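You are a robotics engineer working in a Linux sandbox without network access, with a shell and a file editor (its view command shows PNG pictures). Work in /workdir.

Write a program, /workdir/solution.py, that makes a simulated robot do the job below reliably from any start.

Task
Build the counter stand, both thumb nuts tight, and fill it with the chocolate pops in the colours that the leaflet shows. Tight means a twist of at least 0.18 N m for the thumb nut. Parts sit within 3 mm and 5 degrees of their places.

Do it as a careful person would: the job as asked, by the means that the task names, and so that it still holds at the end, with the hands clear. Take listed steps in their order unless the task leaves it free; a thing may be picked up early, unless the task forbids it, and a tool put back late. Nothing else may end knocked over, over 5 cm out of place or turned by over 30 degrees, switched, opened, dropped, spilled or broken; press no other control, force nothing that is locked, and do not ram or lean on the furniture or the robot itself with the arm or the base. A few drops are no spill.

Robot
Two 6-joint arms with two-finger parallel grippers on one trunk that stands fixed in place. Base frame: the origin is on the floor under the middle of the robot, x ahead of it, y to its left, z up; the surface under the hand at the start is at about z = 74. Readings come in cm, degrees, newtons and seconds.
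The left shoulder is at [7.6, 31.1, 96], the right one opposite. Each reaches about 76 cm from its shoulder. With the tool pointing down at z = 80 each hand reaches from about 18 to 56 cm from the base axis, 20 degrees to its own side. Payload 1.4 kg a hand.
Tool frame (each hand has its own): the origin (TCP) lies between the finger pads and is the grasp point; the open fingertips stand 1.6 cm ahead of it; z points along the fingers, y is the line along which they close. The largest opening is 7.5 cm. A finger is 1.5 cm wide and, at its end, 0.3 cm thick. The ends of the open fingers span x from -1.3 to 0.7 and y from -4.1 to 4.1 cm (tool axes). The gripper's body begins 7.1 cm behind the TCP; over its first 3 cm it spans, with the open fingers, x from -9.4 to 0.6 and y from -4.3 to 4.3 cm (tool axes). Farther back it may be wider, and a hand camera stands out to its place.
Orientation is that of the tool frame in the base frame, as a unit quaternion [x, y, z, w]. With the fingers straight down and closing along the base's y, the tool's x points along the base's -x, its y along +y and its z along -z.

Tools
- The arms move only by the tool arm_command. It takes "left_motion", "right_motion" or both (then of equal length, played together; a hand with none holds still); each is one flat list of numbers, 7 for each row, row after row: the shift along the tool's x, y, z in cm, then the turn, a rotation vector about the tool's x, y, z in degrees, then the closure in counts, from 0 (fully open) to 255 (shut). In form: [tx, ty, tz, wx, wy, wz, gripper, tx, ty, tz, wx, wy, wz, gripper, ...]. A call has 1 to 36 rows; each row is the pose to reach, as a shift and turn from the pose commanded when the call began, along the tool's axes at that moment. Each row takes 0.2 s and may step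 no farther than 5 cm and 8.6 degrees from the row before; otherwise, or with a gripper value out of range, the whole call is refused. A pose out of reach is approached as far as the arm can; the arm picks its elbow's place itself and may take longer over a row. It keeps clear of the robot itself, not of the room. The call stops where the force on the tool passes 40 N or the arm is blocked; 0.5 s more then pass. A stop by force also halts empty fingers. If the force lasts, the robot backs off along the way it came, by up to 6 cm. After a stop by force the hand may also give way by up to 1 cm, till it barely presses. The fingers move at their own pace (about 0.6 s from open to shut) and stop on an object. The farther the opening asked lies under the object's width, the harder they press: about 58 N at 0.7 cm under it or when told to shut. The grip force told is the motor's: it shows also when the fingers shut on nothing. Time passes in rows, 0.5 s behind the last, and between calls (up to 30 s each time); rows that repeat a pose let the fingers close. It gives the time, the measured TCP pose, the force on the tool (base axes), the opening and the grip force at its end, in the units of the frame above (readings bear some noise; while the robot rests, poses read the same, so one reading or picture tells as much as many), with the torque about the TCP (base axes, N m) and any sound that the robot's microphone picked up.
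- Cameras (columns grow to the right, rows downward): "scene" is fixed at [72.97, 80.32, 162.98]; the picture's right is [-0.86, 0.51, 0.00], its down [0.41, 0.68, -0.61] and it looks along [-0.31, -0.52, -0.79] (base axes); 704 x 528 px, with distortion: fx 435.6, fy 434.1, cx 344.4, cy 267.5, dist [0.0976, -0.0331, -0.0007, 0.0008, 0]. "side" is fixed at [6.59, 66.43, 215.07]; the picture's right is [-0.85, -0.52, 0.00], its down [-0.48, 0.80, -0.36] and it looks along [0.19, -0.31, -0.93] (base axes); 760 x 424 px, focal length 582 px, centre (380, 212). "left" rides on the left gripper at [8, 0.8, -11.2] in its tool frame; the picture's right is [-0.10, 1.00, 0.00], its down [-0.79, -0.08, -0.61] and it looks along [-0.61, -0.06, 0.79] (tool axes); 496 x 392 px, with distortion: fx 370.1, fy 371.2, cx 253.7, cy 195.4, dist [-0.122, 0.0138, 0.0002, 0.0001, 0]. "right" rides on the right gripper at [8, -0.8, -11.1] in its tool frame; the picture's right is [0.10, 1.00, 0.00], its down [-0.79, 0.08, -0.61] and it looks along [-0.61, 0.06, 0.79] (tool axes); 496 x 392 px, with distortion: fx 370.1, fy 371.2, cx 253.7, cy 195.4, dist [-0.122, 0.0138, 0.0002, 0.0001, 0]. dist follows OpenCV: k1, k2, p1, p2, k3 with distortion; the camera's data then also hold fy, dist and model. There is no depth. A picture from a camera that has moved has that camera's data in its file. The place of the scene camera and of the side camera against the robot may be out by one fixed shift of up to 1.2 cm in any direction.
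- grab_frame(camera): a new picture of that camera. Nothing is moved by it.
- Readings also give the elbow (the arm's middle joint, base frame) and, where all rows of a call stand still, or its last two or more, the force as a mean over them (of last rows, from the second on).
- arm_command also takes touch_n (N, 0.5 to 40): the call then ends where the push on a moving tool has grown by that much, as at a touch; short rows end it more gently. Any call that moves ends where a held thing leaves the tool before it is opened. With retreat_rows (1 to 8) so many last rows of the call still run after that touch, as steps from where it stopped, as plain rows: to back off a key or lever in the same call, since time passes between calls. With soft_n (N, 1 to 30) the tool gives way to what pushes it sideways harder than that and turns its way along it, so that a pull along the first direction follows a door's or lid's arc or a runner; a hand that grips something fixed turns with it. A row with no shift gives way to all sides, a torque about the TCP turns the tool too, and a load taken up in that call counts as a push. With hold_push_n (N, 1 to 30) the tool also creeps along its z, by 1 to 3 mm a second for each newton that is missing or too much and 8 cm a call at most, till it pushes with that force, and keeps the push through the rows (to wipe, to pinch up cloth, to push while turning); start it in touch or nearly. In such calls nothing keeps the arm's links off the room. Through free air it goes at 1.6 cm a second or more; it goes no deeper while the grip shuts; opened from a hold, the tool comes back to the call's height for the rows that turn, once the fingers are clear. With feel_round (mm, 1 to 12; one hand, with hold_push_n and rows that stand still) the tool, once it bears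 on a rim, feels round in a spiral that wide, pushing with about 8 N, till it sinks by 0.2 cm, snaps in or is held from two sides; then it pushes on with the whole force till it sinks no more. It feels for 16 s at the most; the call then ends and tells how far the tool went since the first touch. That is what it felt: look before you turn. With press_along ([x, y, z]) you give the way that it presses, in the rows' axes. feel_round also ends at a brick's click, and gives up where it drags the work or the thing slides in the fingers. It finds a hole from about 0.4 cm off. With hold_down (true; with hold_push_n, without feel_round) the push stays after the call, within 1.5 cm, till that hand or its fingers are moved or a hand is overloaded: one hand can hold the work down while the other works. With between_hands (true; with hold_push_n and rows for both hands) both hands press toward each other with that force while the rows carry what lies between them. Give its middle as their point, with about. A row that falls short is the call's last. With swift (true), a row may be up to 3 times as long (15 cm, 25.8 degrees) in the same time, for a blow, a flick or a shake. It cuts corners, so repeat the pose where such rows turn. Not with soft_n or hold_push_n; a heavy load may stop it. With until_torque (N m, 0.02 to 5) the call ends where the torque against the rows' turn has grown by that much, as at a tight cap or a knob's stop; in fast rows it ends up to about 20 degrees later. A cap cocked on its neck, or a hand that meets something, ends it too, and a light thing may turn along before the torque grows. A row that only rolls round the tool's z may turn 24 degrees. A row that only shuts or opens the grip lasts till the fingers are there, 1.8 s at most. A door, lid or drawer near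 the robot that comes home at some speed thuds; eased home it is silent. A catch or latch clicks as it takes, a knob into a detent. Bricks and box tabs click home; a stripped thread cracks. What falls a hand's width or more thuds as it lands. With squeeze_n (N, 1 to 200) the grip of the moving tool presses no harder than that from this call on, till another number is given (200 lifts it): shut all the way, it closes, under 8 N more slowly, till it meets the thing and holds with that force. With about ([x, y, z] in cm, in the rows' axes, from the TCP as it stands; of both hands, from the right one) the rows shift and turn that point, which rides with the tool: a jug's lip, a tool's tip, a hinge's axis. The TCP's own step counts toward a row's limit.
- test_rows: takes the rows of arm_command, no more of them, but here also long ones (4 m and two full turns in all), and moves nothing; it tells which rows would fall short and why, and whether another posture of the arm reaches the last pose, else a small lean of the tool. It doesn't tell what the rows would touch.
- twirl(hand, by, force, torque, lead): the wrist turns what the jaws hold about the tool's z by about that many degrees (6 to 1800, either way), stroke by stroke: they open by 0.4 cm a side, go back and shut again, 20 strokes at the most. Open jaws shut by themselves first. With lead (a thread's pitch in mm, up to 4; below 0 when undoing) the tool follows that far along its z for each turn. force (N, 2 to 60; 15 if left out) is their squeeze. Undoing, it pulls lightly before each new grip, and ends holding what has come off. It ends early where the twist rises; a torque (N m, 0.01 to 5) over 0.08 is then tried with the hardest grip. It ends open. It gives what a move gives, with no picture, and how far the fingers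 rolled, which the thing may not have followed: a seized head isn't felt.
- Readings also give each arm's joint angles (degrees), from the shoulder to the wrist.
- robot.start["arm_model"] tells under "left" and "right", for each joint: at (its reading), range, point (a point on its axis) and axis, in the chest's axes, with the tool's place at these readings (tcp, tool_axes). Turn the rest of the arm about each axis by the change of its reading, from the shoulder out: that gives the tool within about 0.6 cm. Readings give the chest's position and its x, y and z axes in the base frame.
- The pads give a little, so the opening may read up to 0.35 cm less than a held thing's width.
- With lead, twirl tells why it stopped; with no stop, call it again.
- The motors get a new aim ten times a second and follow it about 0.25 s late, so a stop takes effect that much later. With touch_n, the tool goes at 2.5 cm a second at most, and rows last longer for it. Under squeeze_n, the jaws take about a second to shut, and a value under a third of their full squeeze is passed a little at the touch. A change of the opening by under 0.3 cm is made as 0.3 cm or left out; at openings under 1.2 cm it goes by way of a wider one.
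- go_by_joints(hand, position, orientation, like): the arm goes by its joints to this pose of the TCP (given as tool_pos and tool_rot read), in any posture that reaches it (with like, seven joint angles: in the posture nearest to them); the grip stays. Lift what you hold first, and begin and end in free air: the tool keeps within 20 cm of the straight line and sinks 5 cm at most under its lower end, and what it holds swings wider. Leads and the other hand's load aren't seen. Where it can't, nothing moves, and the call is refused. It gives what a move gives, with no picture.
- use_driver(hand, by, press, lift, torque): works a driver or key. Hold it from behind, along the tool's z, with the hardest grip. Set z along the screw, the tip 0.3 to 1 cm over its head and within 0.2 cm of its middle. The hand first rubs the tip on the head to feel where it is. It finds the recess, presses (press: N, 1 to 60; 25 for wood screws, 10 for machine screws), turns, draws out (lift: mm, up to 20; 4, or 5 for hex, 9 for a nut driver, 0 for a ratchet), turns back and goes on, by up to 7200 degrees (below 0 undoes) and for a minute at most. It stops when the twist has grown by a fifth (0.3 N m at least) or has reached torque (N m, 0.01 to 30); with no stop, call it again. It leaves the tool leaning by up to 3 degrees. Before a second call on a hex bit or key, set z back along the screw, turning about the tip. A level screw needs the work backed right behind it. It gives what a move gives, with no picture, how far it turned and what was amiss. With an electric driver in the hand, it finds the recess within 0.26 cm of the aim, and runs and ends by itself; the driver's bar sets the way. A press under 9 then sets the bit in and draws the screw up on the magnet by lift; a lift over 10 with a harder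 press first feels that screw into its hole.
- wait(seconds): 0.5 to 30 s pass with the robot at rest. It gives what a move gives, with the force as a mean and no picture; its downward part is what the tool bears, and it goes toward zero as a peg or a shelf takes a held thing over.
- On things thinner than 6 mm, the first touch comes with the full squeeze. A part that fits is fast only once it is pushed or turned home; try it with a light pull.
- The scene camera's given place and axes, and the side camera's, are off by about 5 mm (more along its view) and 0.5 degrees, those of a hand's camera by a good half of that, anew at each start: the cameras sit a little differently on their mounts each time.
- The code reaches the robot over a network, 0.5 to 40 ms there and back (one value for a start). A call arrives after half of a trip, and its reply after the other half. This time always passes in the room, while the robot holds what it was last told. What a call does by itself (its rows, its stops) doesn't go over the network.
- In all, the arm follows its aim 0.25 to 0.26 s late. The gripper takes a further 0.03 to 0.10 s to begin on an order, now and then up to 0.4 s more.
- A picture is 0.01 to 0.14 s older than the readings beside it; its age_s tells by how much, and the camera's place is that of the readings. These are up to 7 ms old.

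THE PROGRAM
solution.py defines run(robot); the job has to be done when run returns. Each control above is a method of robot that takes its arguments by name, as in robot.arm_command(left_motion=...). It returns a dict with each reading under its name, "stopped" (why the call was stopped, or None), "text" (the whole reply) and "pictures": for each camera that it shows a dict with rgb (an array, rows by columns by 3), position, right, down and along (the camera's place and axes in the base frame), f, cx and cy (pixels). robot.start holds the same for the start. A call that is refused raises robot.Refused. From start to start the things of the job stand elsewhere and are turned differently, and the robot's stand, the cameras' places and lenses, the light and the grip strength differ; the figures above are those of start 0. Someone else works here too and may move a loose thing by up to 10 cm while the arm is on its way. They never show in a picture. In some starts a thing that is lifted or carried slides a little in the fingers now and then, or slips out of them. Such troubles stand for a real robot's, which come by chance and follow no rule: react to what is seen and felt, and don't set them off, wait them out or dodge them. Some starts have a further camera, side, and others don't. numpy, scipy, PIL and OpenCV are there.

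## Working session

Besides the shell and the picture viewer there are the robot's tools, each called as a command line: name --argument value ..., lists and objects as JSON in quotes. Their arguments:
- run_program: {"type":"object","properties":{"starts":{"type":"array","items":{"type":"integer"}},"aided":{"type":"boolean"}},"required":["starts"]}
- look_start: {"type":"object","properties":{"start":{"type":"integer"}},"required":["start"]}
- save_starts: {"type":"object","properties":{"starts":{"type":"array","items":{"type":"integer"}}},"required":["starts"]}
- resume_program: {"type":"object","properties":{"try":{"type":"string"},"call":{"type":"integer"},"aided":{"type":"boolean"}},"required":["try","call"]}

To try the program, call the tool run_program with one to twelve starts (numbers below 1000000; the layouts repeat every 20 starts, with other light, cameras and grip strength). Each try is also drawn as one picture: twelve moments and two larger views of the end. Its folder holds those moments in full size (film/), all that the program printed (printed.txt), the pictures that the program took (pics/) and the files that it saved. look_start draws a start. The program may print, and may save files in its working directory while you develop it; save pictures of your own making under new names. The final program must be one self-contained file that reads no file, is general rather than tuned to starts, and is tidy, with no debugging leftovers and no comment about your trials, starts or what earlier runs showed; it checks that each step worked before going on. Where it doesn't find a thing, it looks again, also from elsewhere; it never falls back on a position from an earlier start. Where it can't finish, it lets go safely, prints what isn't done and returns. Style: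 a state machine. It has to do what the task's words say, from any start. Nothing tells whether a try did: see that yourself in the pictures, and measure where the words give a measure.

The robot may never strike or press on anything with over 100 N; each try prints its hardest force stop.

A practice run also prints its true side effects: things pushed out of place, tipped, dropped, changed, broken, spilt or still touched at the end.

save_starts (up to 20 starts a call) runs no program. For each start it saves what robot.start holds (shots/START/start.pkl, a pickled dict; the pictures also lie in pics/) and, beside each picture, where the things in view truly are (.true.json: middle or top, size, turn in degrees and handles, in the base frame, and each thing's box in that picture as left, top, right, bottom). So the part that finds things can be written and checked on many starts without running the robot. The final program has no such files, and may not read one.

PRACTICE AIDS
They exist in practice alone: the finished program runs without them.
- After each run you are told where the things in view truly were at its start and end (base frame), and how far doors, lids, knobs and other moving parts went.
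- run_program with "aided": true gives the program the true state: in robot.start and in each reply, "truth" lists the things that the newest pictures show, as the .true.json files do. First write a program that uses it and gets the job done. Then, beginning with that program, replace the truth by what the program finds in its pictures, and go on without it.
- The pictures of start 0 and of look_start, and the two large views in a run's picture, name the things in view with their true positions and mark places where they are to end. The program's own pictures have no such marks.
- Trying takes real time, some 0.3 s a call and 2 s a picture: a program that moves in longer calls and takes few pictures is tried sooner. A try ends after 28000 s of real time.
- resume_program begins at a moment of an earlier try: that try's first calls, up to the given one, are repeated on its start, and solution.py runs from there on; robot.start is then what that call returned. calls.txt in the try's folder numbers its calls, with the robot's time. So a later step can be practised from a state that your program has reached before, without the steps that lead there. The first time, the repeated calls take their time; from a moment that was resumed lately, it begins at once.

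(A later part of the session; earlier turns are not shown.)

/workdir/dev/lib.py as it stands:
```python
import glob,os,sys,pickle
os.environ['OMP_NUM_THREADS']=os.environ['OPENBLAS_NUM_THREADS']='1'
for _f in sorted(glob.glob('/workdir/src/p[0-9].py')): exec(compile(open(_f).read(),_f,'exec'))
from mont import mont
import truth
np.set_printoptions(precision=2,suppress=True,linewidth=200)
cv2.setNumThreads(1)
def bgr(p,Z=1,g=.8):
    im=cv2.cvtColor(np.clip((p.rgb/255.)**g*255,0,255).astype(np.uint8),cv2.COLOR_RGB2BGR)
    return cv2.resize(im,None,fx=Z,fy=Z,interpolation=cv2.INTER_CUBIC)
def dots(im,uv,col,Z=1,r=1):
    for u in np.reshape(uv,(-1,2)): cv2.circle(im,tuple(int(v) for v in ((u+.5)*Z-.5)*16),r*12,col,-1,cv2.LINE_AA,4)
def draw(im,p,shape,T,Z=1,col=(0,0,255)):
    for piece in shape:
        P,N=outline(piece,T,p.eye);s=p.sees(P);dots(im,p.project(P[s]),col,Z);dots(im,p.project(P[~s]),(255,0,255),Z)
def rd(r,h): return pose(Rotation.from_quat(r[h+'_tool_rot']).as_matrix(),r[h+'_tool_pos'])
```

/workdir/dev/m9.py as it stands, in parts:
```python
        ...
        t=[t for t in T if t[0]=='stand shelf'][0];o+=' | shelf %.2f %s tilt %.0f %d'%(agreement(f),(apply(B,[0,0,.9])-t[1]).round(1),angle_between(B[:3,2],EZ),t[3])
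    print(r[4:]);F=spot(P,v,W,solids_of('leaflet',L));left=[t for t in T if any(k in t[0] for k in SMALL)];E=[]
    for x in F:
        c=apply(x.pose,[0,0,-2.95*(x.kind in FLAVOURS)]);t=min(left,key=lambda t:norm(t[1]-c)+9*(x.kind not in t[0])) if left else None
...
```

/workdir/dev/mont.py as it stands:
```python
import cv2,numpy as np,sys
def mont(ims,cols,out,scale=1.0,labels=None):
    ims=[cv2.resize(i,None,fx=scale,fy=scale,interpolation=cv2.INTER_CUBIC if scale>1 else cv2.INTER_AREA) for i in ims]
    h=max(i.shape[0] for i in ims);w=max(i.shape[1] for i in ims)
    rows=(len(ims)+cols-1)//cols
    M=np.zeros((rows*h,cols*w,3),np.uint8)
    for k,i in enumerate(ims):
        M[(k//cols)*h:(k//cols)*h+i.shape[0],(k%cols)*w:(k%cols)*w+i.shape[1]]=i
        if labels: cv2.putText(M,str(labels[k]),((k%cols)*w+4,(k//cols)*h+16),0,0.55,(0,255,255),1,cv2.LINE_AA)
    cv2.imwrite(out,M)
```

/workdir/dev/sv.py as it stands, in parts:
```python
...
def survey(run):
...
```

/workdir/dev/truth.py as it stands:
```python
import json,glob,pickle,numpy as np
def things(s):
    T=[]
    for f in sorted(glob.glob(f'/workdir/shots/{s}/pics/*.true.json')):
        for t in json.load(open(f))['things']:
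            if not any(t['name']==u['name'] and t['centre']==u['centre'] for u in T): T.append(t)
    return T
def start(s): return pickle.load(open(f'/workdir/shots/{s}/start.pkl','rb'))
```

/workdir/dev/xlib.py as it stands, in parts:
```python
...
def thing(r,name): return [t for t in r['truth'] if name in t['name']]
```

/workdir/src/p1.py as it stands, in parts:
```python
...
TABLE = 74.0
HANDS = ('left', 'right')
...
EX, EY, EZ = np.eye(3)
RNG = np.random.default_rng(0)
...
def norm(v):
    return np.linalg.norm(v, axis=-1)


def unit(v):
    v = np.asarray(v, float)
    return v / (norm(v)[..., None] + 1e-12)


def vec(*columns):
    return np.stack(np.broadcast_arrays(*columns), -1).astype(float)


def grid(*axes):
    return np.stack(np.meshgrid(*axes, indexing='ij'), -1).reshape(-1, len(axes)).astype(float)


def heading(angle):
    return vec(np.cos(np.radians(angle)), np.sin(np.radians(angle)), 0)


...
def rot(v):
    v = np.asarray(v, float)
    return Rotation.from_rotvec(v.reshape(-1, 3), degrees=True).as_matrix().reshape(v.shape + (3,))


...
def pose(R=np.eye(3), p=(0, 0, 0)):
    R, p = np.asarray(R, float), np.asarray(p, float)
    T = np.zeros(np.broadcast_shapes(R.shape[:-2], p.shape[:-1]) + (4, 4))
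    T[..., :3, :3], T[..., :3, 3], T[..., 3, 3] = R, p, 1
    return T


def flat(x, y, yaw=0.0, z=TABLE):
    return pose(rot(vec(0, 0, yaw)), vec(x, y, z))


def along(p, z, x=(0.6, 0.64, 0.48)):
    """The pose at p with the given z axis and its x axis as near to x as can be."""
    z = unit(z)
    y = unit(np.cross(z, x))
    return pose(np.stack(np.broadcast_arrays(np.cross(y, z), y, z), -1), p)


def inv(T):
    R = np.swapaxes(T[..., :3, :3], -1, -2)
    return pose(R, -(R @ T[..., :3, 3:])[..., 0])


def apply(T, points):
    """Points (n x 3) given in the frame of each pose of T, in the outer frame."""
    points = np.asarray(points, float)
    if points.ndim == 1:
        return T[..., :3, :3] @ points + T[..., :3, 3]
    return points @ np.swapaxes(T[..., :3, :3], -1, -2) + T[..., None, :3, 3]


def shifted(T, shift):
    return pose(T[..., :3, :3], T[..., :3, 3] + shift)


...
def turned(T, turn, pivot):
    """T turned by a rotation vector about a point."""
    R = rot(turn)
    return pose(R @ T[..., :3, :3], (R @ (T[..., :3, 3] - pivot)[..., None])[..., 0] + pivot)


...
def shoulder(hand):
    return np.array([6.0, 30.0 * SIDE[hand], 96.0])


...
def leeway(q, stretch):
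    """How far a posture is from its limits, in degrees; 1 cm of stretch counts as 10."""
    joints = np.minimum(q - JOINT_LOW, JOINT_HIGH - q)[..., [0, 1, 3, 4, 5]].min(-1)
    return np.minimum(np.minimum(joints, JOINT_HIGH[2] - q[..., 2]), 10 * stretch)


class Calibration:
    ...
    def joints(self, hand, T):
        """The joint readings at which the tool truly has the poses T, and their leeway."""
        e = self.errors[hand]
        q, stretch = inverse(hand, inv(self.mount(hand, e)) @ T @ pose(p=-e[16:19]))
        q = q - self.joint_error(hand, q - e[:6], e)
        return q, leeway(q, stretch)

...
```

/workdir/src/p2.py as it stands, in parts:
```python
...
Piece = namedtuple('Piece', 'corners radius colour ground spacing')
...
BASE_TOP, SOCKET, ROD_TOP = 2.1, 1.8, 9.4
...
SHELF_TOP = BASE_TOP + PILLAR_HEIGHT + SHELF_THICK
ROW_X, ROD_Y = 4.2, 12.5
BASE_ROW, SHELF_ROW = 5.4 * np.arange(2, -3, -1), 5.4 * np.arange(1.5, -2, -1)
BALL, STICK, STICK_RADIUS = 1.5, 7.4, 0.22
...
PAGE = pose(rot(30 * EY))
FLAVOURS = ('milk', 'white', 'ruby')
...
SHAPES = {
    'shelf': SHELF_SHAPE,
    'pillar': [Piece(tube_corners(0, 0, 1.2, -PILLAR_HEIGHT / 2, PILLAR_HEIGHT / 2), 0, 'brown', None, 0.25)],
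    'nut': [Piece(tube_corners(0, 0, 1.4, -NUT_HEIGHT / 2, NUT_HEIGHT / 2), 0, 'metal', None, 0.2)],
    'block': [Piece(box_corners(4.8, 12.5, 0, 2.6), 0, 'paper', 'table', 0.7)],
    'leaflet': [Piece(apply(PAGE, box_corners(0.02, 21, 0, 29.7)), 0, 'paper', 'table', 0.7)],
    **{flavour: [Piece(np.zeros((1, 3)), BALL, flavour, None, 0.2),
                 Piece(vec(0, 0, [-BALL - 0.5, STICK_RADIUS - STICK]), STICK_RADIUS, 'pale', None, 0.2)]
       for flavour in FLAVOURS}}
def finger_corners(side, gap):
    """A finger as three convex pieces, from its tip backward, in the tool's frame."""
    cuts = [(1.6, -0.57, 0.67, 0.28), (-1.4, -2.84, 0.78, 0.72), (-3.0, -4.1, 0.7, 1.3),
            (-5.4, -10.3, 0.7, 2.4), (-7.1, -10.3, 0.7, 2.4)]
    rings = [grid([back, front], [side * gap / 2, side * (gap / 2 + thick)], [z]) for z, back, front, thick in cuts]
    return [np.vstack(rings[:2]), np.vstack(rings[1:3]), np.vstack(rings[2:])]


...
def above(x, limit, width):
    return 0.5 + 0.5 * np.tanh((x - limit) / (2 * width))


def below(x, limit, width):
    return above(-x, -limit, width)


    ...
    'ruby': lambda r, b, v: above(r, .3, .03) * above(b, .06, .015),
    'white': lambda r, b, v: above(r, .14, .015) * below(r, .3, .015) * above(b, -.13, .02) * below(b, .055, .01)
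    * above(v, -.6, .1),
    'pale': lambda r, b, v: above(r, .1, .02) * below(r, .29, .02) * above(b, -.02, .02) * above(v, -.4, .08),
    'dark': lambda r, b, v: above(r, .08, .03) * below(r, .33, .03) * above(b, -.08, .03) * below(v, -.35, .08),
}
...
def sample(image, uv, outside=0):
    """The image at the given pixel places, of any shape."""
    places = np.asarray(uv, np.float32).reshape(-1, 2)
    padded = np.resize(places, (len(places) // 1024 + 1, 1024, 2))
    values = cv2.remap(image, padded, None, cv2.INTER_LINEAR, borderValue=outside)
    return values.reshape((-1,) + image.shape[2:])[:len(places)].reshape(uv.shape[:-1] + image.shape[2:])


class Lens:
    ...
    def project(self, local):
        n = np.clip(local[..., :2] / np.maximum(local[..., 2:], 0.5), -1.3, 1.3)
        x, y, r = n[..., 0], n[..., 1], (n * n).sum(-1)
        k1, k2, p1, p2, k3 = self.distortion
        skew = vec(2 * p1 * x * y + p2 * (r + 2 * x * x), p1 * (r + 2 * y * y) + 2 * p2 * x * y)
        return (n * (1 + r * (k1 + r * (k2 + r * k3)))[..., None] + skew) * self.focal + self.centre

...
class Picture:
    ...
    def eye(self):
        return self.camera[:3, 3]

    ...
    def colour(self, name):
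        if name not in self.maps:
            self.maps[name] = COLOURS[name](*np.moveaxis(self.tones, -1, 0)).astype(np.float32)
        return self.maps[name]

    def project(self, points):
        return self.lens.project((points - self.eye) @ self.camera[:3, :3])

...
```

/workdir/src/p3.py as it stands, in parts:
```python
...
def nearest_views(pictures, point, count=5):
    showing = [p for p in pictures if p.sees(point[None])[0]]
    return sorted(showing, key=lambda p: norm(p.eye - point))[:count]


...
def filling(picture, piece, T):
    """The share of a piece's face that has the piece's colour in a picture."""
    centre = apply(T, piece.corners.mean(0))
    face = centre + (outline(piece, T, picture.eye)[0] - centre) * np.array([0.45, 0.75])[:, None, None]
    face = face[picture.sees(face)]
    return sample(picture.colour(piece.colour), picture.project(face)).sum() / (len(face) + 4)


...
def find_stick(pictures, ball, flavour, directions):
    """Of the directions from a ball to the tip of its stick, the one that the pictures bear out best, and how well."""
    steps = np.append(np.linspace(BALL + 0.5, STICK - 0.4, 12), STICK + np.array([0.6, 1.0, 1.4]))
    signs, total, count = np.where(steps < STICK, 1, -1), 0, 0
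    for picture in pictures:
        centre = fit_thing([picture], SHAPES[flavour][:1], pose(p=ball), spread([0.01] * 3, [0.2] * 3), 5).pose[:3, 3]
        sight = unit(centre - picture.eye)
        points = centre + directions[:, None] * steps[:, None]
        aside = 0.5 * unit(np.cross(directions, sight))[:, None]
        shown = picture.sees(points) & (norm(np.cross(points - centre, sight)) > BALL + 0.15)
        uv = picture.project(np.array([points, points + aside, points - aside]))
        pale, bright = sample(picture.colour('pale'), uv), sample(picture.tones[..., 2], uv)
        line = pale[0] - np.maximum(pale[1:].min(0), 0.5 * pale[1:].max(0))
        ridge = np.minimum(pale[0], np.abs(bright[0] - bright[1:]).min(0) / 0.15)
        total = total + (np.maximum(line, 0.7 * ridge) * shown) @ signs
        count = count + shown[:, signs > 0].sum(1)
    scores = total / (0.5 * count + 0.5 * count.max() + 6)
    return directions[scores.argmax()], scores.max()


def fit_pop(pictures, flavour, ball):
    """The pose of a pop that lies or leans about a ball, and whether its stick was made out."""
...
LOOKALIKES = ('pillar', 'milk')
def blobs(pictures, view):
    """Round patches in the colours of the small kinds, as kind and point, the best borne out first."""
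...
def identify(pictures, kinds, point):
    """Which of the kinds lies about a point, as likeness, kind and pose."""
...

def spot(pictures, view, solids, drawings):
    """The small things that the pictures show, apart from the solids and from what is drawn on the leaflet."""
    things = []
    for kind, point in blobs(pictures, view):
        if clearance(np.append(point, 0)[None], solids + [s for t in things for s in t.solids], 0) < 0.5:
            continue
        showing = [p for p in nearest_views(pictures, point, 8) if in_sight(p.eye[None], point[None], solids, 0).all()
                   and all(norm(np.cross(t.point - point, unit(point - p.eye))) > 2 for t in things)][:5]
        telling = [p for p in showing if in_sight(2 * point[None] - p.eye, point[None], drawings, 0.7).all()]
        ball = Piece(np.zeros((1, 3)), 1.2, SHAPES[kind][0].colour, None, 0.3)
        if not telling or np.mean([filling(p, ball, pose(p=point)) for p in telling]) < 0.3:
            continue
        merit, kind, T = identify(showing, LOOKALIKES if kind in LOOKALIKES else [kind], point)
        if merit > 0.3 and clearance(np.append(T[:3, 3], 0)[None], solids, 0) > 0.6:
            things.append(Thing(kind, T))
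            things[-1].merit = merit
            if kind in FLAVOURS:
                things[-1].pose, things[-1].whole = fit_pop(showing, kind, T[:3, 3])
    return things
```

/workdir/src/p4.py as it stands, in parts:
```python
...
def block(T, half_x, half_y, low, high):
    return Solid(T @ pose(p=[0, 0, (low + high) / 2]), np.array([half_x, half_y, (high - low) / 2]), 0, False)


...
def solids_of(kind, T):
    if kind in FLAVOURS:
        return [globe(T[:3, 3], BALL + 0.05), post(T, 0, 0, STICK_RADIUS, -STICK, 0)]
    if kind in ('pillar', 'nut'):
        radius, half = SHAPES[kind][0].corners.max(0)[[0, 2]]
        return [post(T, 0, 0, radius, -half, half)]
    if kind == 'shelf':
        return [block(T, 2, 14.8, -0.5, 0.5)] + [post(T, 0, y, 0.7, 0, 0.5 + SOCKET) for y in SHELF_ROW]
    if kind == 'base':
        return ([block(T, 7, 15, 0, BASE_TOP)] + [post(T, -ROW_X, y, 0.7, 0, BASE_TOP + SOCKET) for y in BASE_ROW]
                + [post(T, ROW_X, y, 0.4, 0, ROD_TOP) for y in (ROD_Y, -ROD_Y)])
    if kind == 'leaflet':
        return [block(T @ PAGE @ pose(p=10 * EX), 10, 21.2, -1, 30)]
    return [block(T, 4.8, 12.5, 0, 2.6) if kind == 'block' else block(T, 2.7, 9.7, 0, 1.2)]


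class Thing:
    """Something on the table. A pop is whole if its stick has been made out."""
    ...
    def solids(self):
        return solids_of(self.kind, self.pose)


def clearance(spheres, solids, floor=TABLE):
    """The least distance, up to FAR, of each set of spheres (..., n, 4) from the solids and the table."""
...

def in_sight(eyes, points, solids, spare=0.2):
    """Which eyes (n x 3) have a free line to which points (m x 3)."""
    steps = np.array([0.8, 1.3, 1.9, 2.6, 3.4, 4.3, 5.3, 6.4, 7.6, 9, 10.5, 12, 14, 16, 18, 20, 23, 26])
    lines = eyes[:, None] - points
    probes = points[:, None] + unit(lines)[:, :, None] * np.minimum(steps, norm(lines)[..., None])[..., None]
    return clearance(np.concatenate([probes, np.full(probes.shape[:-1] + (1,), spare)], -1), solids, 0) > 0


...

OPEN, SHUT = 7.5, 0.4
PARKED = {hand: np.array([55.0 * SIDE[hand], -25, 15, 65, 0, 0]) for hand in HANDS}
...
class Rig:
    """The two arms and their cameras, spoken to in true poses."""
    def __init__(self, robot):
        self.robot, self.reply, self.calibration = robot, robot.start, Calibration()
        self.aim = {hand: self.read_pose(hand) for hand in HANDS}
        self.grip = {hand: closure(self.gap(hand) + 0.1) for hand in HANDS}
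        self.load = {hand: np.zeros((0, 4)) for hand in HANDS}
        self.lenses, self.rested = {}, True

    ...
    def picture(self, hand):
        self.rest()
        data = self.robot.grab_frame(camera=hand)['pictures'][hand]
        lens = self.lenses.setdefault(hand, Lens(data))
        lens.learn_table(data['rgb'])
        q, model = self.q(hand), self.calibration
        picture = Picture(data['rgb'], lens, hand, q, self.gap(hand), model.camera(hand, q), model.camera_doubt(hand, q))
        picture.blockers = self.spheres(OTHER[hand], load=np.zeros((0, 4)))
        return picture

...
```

```bash
cd /workdir; python - <<'E'
s=open('src/p3.py').read()
a=s.index("def spot(pictures")
s=s[:a]+'''def before_page(eye, point, leaflet):
    """Whether a point, seen from the eye, has the leaflet's drawings behind it."""
    a, b = apply(inv(leaflet @ PAGE), [eye, point])
    _, y, z = a + (b - a) * a[0] / (a[0] - b[0])
    return a[0] < b[0] and abs(y) < 20.5 and 1 < z < 30


def spot(pictures, view, solids, leaflet):
    """The small things that the pictures show, apart from the solids and from what is drawn on the leaflet."""
    things, bodies = [], []
    for kind, point in blobs(pictures, view):
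        if distance(point, solids + bodies) < 0.5:
            continue
        showing = [p for p in nearest_views(pictures, point, 8) if in_sight(p.eye[None], point[None], solids, 0).all()
                   and in_sight(np.array([p.eye, 2 * point - p.eye]), point[None], bodies, 0.3).all()][:5]
        telling = [p for p in showing if not before_page(p.eye, point, leaflet)]
        ball = Piece(np.zeros((1, 3)), 1.2, SHAPES[kind][0].colour, None, 0.3)
        if not telling or np.mean([filling(p, ball, pose(p=point)) for p in telling]) < 0.3:
            continue
        merit, kind, T = identify(showing, LOOKALIKES if kind in LOOKALIKES else [kind], point)
        if merit > 0.3 and distance(T[:3, 3], solids + bodies) > 0.6:
            things.append(Thing(kind, T))
            things[-1].merit = merit
            if kind in FLAVOURS:
                things[-1].pose, things[-1].whole = fit_pop(nearest_views(pictures, T[:3, 3]), kind, T[:3, 3])
            bodies += things[-1].solids[:1]
    return things
'''
open('src/p3.py','w').write(s)
s=open('src/p4.py').read()
s=s.replace('''def in_sight(''','''def distance(point, solids):
    return clearance(np.append(point, 0)[None], solids, 0)


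def in_sight(''')
open('src/p4.py','w').write(s)
s=open('dev/m9.py').read()
s=s.replace("solids_of('leaflet',L))\n","L)\n").replace("F=spot(P,v,W,solids_of('leaflet',L))","F=spot(P,v,W,L)")
open('dev/m9.py','w').write(s)
E
cd dev; (python m9.py 007_start5 008_start10{0,1,2,3,6} > /tmp/o1 2>&1 &  python m9.py 008_start1{07,08,09,11,16} > /tmp/o2 2>&1; wait); cat /tmp/o1 /tmp/o2 | head -60
cat > m10.py <<'E'
from sv import *
ims=[]
for r,x in[('008_start108',[36.5,36,75.5]),('008_start111',[44.5,80.5,75.5]),('008_start100',[39.5,-20,78])]:
    sc=survey(r);x=np.array(x);P=nearest_views(sc.pictures,x,6)
    for k in range(6): ims.append(cv2.resize(cv2.getRectSubPix(bgr(P[k],1,1),(130,130),tuple(map(float,P[k].project(x)))),None,fx=2,fy=2,interpolation=2) if k<len(P) else np.zeros((260,260,3),np.uint8))
mont(ims,6,'/workdir/v/a.png')
E
python m10.py
```

```text
start5
   off nut [47.98 87.02 74.38] [ 0.19  0.66 -0.42] 0.70 True 0 0
   median [0.28 0.7 ] 20s
start100
   off ruby [ 43.63 -24.81  75.64] [ 0.03 -0.23  0.54] 0.73 True 86 80
   median [0.17 0.74] 18s
start101
   off nut [41.56 55.64 74.18] [ 0.29  0.69 -0.62] 0.78 True 0 0
   median [0.16 0.75] 13s
start102
   median [0.2  0.71] 13s
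start103
   median [0.29 0.77] 16s
start106
   median [0.18 0.7 ] 20s
start107
   median [0.13 0.76] 14s
start108
   off milk [54.74 62.16 74.82] [-0.06  0.91 -0.51] 0.58 True 82 80
   FALSE white [36.56 36.   75.33] 0.51
   MISSED white chocolate pop [36.28 34.05 77.7 ]
   median [0.34 0.73] 12s
start109
   off white [51.47 50.05 81.91] [0.08 0.94 0.08] 0.62 True 23 5
   median [0.27 0.77] 21s
start111
   off white [43.48 78.92 78.1 ] [-1.21 -0.79  2.09] 0.43 True 68 80
   FALSE pillar [53.49 52.23 79.03] 0.77
   median [0.29 0.66] 17s
start116
   median [0.14 0.67] 26s
```

View /workdir/v/a.png

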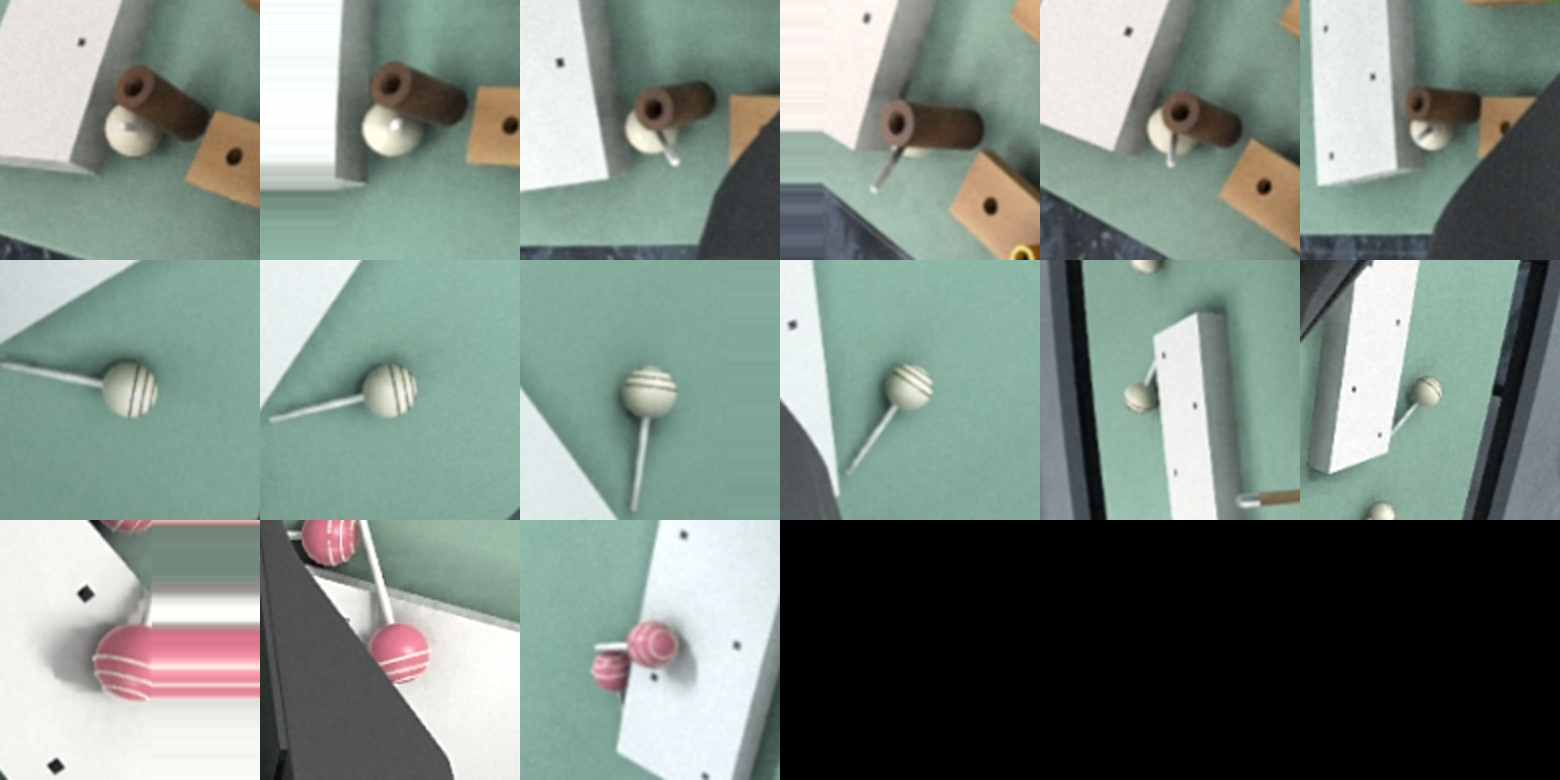

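```bash
cd /workdir; python - <<'E'
import sys;sys.path.insert(0,'dev')
import truth
for k in range(20):
    print(k,[(t['centre'][:2],t['size'],t['yaw']) for t in truth.things(k) if 'rest' in t['name']][:1],end=' ')
s=open('src/p2.py').read()
s=s.replace("'white': lambda r, b, v: above(r, .14, .015)","'white': lambda r, b, v: above(r, .115, .015)")
s=s.replace("    'dark': lambda","    'stick': lambda r, b, v: above(r, .09, .02) * below(r, .3, .02) * above(b, -.04, .02) * below(b, .16, .015)\n    * above(v, -.7, .08),\n    'dark': lambda")
s=s.replace("STICK_RADIUS, 'pale', None","STICK_RADIUS, 'stick', None")
open('src/p2.py','w').write(s)
s=open('src/p3.py').read()
s=s.replace("sample(picture.colour('pale'), uv), sample","sample(picture.colour('stick'), uv), sample")
open('src/p3.py','w').write(s)
s=open('src/p4.py').read()
s=s.replace("""    return [block(T, 4.8, 12.5, 0, 2.6) if kind == 'block' else block(T, 2.7, 9.7, 0, 1.2)]
""","""    if kind == 'rest':
        return [block(T, 0.6, 9.6, 0, 1.2)] + [block(T @ pose(p=y * EY), 2.5, 0.6, 0, 1.2) for y in (9, -9)]
    return [block(T, 4.8, 12.5, 0, 2.6)]


def spheres_of(kind):
    \"\"\"Spheres that cover a thing while it is carried, in its own frame.\"\"\"
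    if kind == 'shelf':
        return np.vstack([grid([-1.1, 1.1], np.linspace(-14, 14, 19), [0], [1.1]), vec(0, SHELF_ROW, 1.5, 1.1)])
    if kind in FLAVOURS:
        return np.vstack([[0, 0, 0, BALL], vec(0, 0, np.linspace(-2, 0.3 - STICK, 6), 0.4)])
    return vec(0, 0, [-1.6, 0, 1.6], 1.45) if kind == 'pillar' else vec(0, 0, [0], 1.55)
""")
open('src/p4.py','w').write(s)
E
cat > src/p5.py <<'E'

# ------------------------------------------------------------------------------------ planning

# A place for a thing: its pose there; from how high above it the thing is lowered; the turns about
# its axis with which it may sit there; and how far it must then be turned clockwise in the same grip.
Place = namedtuple('Place', 'pose entry spins turn')
Plan = namedtuple('Plan', 'hand grip width target merit')

ANY_SPIN = np.arange(0, 360, 10.0)
PAD = np.array([0, 0, 0.7])
SPARE_GAP, RELEASE_GAP, BACK_OFF, HOVER = 1.3, 0.8, 4.0, 0.7


def pinches(centres, closings, width, floor, lift, penalty=0.0):
    """Tool poses that pinch at centres along closing directions, at all tilts about these directions.

    The tool rises by up to lift to keep its tips above the floor. Gives poses, widths and penalties.
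    """
    tilts = np.arange(-70, 71, 7.0)
    centres, y = (np.repeat(v, len(tilts), 0) for v in np.broadcast_arrays(centres, closings))
    down = unit(y * y[:, 2:] - EZ)
    z = (rot(y * np.resize(tilts, len(y))[:, None]) @ down[..., None])[..., 0]
    tools = along(centres, z, np.cross(y, z)) @ pose(p=-PAD)
    tips = np.vstack([finger_corners(side, width + SPARE_GAP)[0] for side in (1, -1)])
    rise = np.maximum(floor - apply(tools, tips)[..., 2].min(1), 0) / -down[:, 2]
    keep = rise <= lift
    return shifted(tools, -down * rise[:, None])[keep], np.full(keep.sum(), width), (penalty + 3 * rise)[keep]


def grips(thing):
    """The ways to grip a thing: tool poses, gripped widths and penalties."""
    T, around = thing.pose, heading(ANY_SPIN)
    axis, across = T[:3, 2], around @ T[:3, :3].T

    def leaning(directions, angle):
        return np.vstack([unit(directions + sign * np.tan(np.radians(angle)) * EZ) for sign in (1, -1)])

    if thing.kind in FLAVOURS:
        sets = [pinches(thing.point, y[np.abs(y @ axis) < 0.66], 2 * BALL, TABLE + 0.3, 0.3, penalty)
                for y, penalty in ((around, 0), (leaning(around, 7), 0.3), (leaning(around, 14), 0.8))]
    elif thing.kind == 'shelf':
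        sockets = apply(T, vec(0, SHELF_ROW[1:3], 1.6))
        sets = [pinches(apply(T, [0, 0, 0.2]), across[[0, 18]], 4.0, max(thing.point[2] - 0.5, TABLE + 0.3), 0.25)]
        sets += [pinches(socket, across, 1.4, thing.point[2] + 0.8, 0.4, 12) for socket in sockets]
    else:
        radius, half = SHAPES[thing.kind][0].corners.max(0)[[0, 2]]
        level, centre = across[np.abs(across[:, 2]) < 0.2], thing.point + (half / 2 - 0.15) * axis * np.round(axis[2])
        floor = max(thing.point[2] - max(half * abs(axis[2]), radius * (abs(axis[2]) < 0.5)), TABLE) + 0.28
        sets = [pinches(centre, level, 2 * radius, floor, 0.55), pinches(centre, leaning(level, 12), 2 * radius, floor, 0.8, 14)]
    return [np.concatenate(column) for column in zip(*sets)]


def ease(margin):
    """The merit of a posture with this leeway."""
    return np.where(margin > 1, 10 * np.tanh(margin / 14), -np.inf)


class Planner:
    """Chooses grips, hands and resting places that keep clear of everything."""

    def __init__(self, rig):
        self.rig, self.joints = rig, rig.calibration.joints

    def tightness(self, hand, tools, gap, solids):
        """The merit of the clearance that the arm has through each row of tool poses."""
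        q = self.joints(hand, tools)[0]
        room = np.empty(len(tools))
        for width in np.unique(gap):
            chosen = np.broadcast_to(gap, room.shape) == width
            room[chosen] = self.rig.room(hand, q[chosen], solids, width, NO_LOAD).min(1)
        return np.where(room > 0.2, 12 * np.minimum(room, 0.7), -np.inf)

    def takes(self, hand, thing, solids):
        """The grips with which a hand can take a thing, as its poses in the tool's frame, widths and merits."""
        tools, widths, penalties = grips(thing)
        ways = np.stack([tools, tools @ pose(p=-1.3 * EZ), tools @ pose(p=-2.6 * EZ), tools @ pose(p=-BACK_OFF * EZ),
                         shifted(tools, 2.5 * EZ)], 1)
        merits = ease(self.joints(hand, ways)[1].min(1)) - penalties
        fit = np.isfinite(merits)
        merits[fit] += self.tightness(hand, ways[fit], widths[fit] + SPARE_GAP, solids)
        fit = np.isfinite(merits)
        return inv(tools[fit]) @ thing.pose, widths[fit], merits[fit]

    def puts(self, hand, held, widths, merits, place, solids):
        """The best plan to put a thing at a place, for its poses in the tool's frame; or None."""
        targets = place.pose @ pose(rot(vec(0, 0, place.spins)))
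        tools = (targets[None] @ inv(held)[:, None]).reshape(-1, 4, 4)
        which, spin = np.divmod(np.arange(len(tools)), len(targets))
        within = self.joints(hand, tools)[1] > 1
        tools, which, spin = tools[within], which[within], spin[within]
        ways = [tools, tools @ pose(p=-1.7 * EZ), tools @ pose(p=-3.4 * EZ), shifted(tools, place.entry / 2 * EZ),
                shifted(tools, (place.entry + 2.5) * EZ)]
        ways += [turned(tools, -turn * EZ, place.pose[:3, 3]) for turn in np.arange(20, place.turn + 1, 20)]
        ways = np.stack(ways, 1)
        totals = merits[which] + 1.5 * ease(self.joints(hand, ways)[1].min(1))
        order = np.argsort(-totals + RNG.uniform(0, 2, len(totals)))[:np.isfinite(totals).sum()]
        best = None
        for first in range(0, min(len(order), 3000), 150):
            batch = order[first:first + 150]
            if best and best.merit > totals[batch].max() + 6:
                break
            final = totals[batch] + self.tightness(hand, ways[batch], widths[which[batch]] + RELEASE_GAP, solids)
            k = batch[final.argmax()]
            if final.max() > (best.merit if best else -np.inf):
                best = Plan(hand, held[which[k]], widths[which[k]], targets[spin[k]], final.max())
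        return best

    def direct(self, thing, place, solids):
        """The best plan to take a thing and put it at a place in one grip; or None."""
        plans = []
        for hand in HANDS:
            held, widths, merits = self.takes(hand, thing, solids)
            plans.append(len(held) and self.puts(hand, held, widths, merits, place, solids))
        return max(filter(None, plans), key=lambda plan: plan.merit, default=None)
E
sed -i 's/^OPEN, SHUT = 7.5, 0.4/OPEN, SHUT, NO_LOAD = 7.5, 0.4, np.zeros((0, 4))/; s/{hand: np.zeros((0, 4)) for hand in HANDS}/{hand: NO_LOAD for hand in HANDS}/; s/load=np.zeros((0, 4)))/load=NO_LOAD)/' src/p4.py
cd dev; cat > pl.py <<'E'
from lib import *
import time
class R0: start=truth.start(0)
def world(k):
    T=truth.things(k);b=[t for t in T if t['name']=='stand base'][0];S=flat(*b['centre'][:2],b['yaw']+90);things=[]
    for t in T:
        c=np.array(t['centre'],float);n=t['name']
        if 'pop' in n:
            z=heading(t['yaw']-90)*np.sin(np.radians(t['tilt']))+EZ*np.cos(np.radians(t['tilt']));things.append(Thing(n.split()[0],along(c+2.95*z,z)))
        elif 'pillar' in n: things.append(Thing('pillar',pose(p=c)))
        elif 'nut' in n: things.append(Thing('nut',pose(p=c)))
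        elif 'block' in n: things.append(Thing('block',flat(*c[:2],t['yaw'])))
        elif n=='stand shelf': things.append(Thing('shelf',flat(*c[:2],t['yaw']+90,c[2]-.9)))
    things.append(Thing('leaflet',flat(S[0,3]+22,S[1,3])))
    return S,things
def places(S):
    P=[('pillar',Place(S@pose(p=[ROW_X,y,BASE_TOP+2.5]),7.3,ANY_SPIN,0)) for y in(ROD_Y,-ROD_Y)]+[('shelf',Place(S@pose(p=[ROW_X,0,SHELF_TOP-.5]),2.3,np.array([0,180.]),0))]
    P+=[('nut',Place(S@pose(p=[ROW_X,y,SHELF_TOP+.8]),1.3,ANY_SPIN,40)) for y in(ROD_Y,-ROD_Y)]
    P+=[(f,Place(S@pose(p=[ROW_X,y,SHELF_TOP+STICK]),1.8,ANY_SPIN,0)) for f,y in zip('ruby milk white ruby'.split(),SHELF_ROW)]
    return P+[(f,Place(S@pose(p=[-ROW_X,y,BASE_TOP+STICK]),1.8,ANY_SPIN,0)) for f,y in zip('milk white ruby milk white'.split(),BASE_ROW)]
if __name__=='__main__':
  pl=Planner(Rig(R0))
  for k in map(int,sys.argv[1:]):
    t0=time.time();S,things=world(k);M=[];o=[];bad=[]
    for kind,place in places(S):
        best=(None,None)
        C=[t for t in things if t.kind==kind]
        for t in C:
            W=solids_of('base',S)+[s for u in things+M if u is not t for s in u.solids];p=pl.direct(t,place,W)
            if p and(not best[0] or p.merit>best[0].merit): best=(p,t)
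        p,t=best
        if not C: o.append(kind[0]+'?');continue
        if p: o.append('%s%s%.0f'%(kind[0],p.hand[0].upper(),p.merit)+'*'*(p.width==1.4))
        else:
            t=C[0];W=solids_of('base',S)+[s for u in things+M if u is not t for s in u.solids];n=sum(len(pl.takes(h,t,W)[0]) for h in HANDS);o.append(kind[0]+'--')
            if not n: bad.append((kind,t.point.round(1).tolist(),round(min(norm((t.point-shoulder(h))[:2]) for h in HANDS),1)))
        things.remove(t);M.append(Thing(kind,place.pose))
    print(k,' '.join(o),bad,'%.0fs'%(time.time()-t0),flush=True)
E
(python pl.py 0 1 2 3 4 5 6 7 8 9 > /tmp/o1 2>&1 & python pl.py 10 11 12 13 14 15 16 17 18 19 > /tmp/o2 2>&1; wait); echo; cat /tmp/o1 /tmp/o2
```

```text
0 [] 1 [] 2 [] 3 [] 4 [([31.5, 6.8], [19.0, 5.0, 1.2], -92.0)] 5 [] 6 [] 7 [] 8 [] 9 [] 10 [] 11 [([25.6, 36.5], [19.0, 5.0, 1.2], -89.0)] 12 [] 13 [] 14 [] 15 [] 16 [] 17 [] 18 [] 19 [] 
Traceback (most recent call last):
  File "/workdir/dev/pl.py", line 33, in <module>
    if p: o.append('%s%s%.0f'%(kind[0],p.hand[0].upper(),p.merit)+'*'*(p.width==1.4))
                                                                  ~~~^^~~~~~~~~~~~~~
TypeError: can't multiply sequence by non-int of type 'numpy.bool'
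Traceback (most recent call last):
  File "/workdir/dev/pl.py", line 33, in <module>
    if p: o.append('%s%s%.0f'%(kind[0],p.hand[0].upper(),p.merit)+'*'*(p.width==1.4))
                                                                  ~~~^^~~~~~~~~~~~~~
TypeError: can't multiply sequence by non-int of type 'numpy.bool'
```

```bash
cd /workdir/dev; sed -i "s/'\*'\*(p.width==1.4)/'*'*int(p.width==1.4)/" pl.py; (python pl.py 0 1 2 3 4 5 6 7 8 9 > /tmp/o1 2>&1 & python pl.py 10 11 12 13 14 15 16 17 18 19 > /tmp/o2 2>&1; wait); cat /tmp/o1 /tmp/o2
```

```text
0 pL42 pL42 sL40 nL32 nL32 rR41 mL39 wL38 rR39 mL38 wL37 r-- mL38 wL31 [('ruby', [45.1, -24.3, 75.4], np.float64(39.6))] 7s
1 pL42 pR42 sL35 nL32 nL32 rR39 mL39 wL38 rR39 mL38 w-- rR33 mL38 w-- [] 6s
2 pL42 pR42 sL35 nL6 n-- rL38 mL38 wL40 rR35 mL38 wR39 r-- m-- wL38 [('nut', [75.4, 45.5, 74.8], np.float64(71.1)), ('ruby', [55.1, -7.2, 75.5], np.float64(54.2)), ('milk', [61.9, 27.4, 75.5], np.float64(55.9))] 5s
3 pL42 pL42 sL40 nL32 nL32 rL38 mL38 wR39 rL37 mL37 wL29 rL38 m-- w-- [] 5s
4 pL42 pR42 sL36 nL32 nR32 rR39 mL42 wL39 rR37 mL37 wR38 rL37 mL38 wL37 [] 7s
5 pL42 pL42 sL40 nL32 n-- rL38 mL38 wL23 rR38 mL38 w-- rL36 mL37 w-- [('nut', [46.7, 86.2, 74.8], np.float64(69.4)), ('white', [27.1, 6.3, 75.4], np.float64(31.7))] 5s
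6 pL42 pR42 sL39 nL32 nL32 rL37 mL37 wL37 rL36 mL35 wL38 r-- m-- wR36 [('ruby', [35.7, -0.5, 75.4], np.float64(41.9)), ('milk', [72.9, 51.4, 75.4], np.float64(70.2))] 6s
7 pL42 pL42 sL34 nL32 nR32 rR39 mL39 wR39 rR38 mL38 wL37 rR37 mL37 w-- [] 6s
8 pL42 pL36 sL34 n-- nR32 rR39 mL38 wL39 rL39 mL19 wL33 rR38 m-- w-- [('nut', [74.4, 54.2, 74.8], np.float64(72.6))] 5s
9 pL42 pR42 sR29* nL32 nL32 rR39 mL39 wL42 rR39 mL38 wL36 r-- m-- wR36 [('ruby', [71.4, 12.0, 75.4], np.float64(67.8)), ('milk', [73.1, 51.9, 75.4], np.float64(70.6))] 5s
10 pL42 pR42 sR29* nL32 nR32 rR40 mL40 wR40 rR39 mL37 wL37 r-- mL36 wL30 [('ruby', [61.8, 6.3, 75.4], np.float64(60.6))] 6s
11 pR42 pL42 sL41 nR32 n-- rR39 mL38 wL37 rL38 mL38 w-- r-- m-- w-- [('nut', [66.1, 67.6, 74.8], np.float64(70.9)), ('milk', [67.4, 59.4, 75.4], np.float64(68.1))] 5s
12 pL42 pL42 sL38 nL32 nL32 rL35 mL38 wL39 rR39 mL35 wR38 rR38 m-- w-- [('milk', [62.0, 68.2, 75.4], np.float64(67.8))] 6s
13 pL42 pL42 sL40 nL32 nR32 rL37 mL36 w-- rR40 mL35 w-- r-- m-- w-- [('white', [27.1, -2.3, 75.4], np.float64(34.8)), ('white', [37.1, 53.0, 75.4], np.float64(38.7))] 6s
14 pL42 pL42 sL38 nL32 nL32 r-- mL38 wR39 rR33 mL37 wL38 r-- m-- w-- [('ruby', [45.0, -12.0, 75.4], np.float64(42.9)), ('milk', [78.5, 46.9, 75.4], np.float64(74.4))] 5s
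15 pL42 pL42 sL36 nL32 nR32 rR39 mL42 wL40 rR38 mL38 wR39 r-- mL38 wR38 [] 7s
16 pL42 pL42 sL39 nL32 nR32 rL38 mL38 wL38 rR39 mL35 wL37 r-- m-- w-- [('white', [64.6, 18.9, 75.4], np.float64(59.7))] 6s
17 pL42 pR42 sL37 nL32 nL32 rR39 mL38 wR42 rR35 mL37 wL38 r-- m-- w-- [('ruby', [59.2, 1.9, 75.4], np.float64(60.1)), ('milk', [75.9, 34.9, 75.4], np.float64(70.0))] 6s
18 pL42 pR42 sL39 nL32 nR32 rR39 mL39 wR37 rR39 mL38 wL34 rR37 mL30 wL25 [] 6s
19 pL42 pL42 sL36 nL32 nL32 rR39 mL38 wL39 rL39 mL38 wL38 rL38 mL29 w-- [('white', [26.4, -24.2, 75.4], np.float64(21.2))] 7s
```

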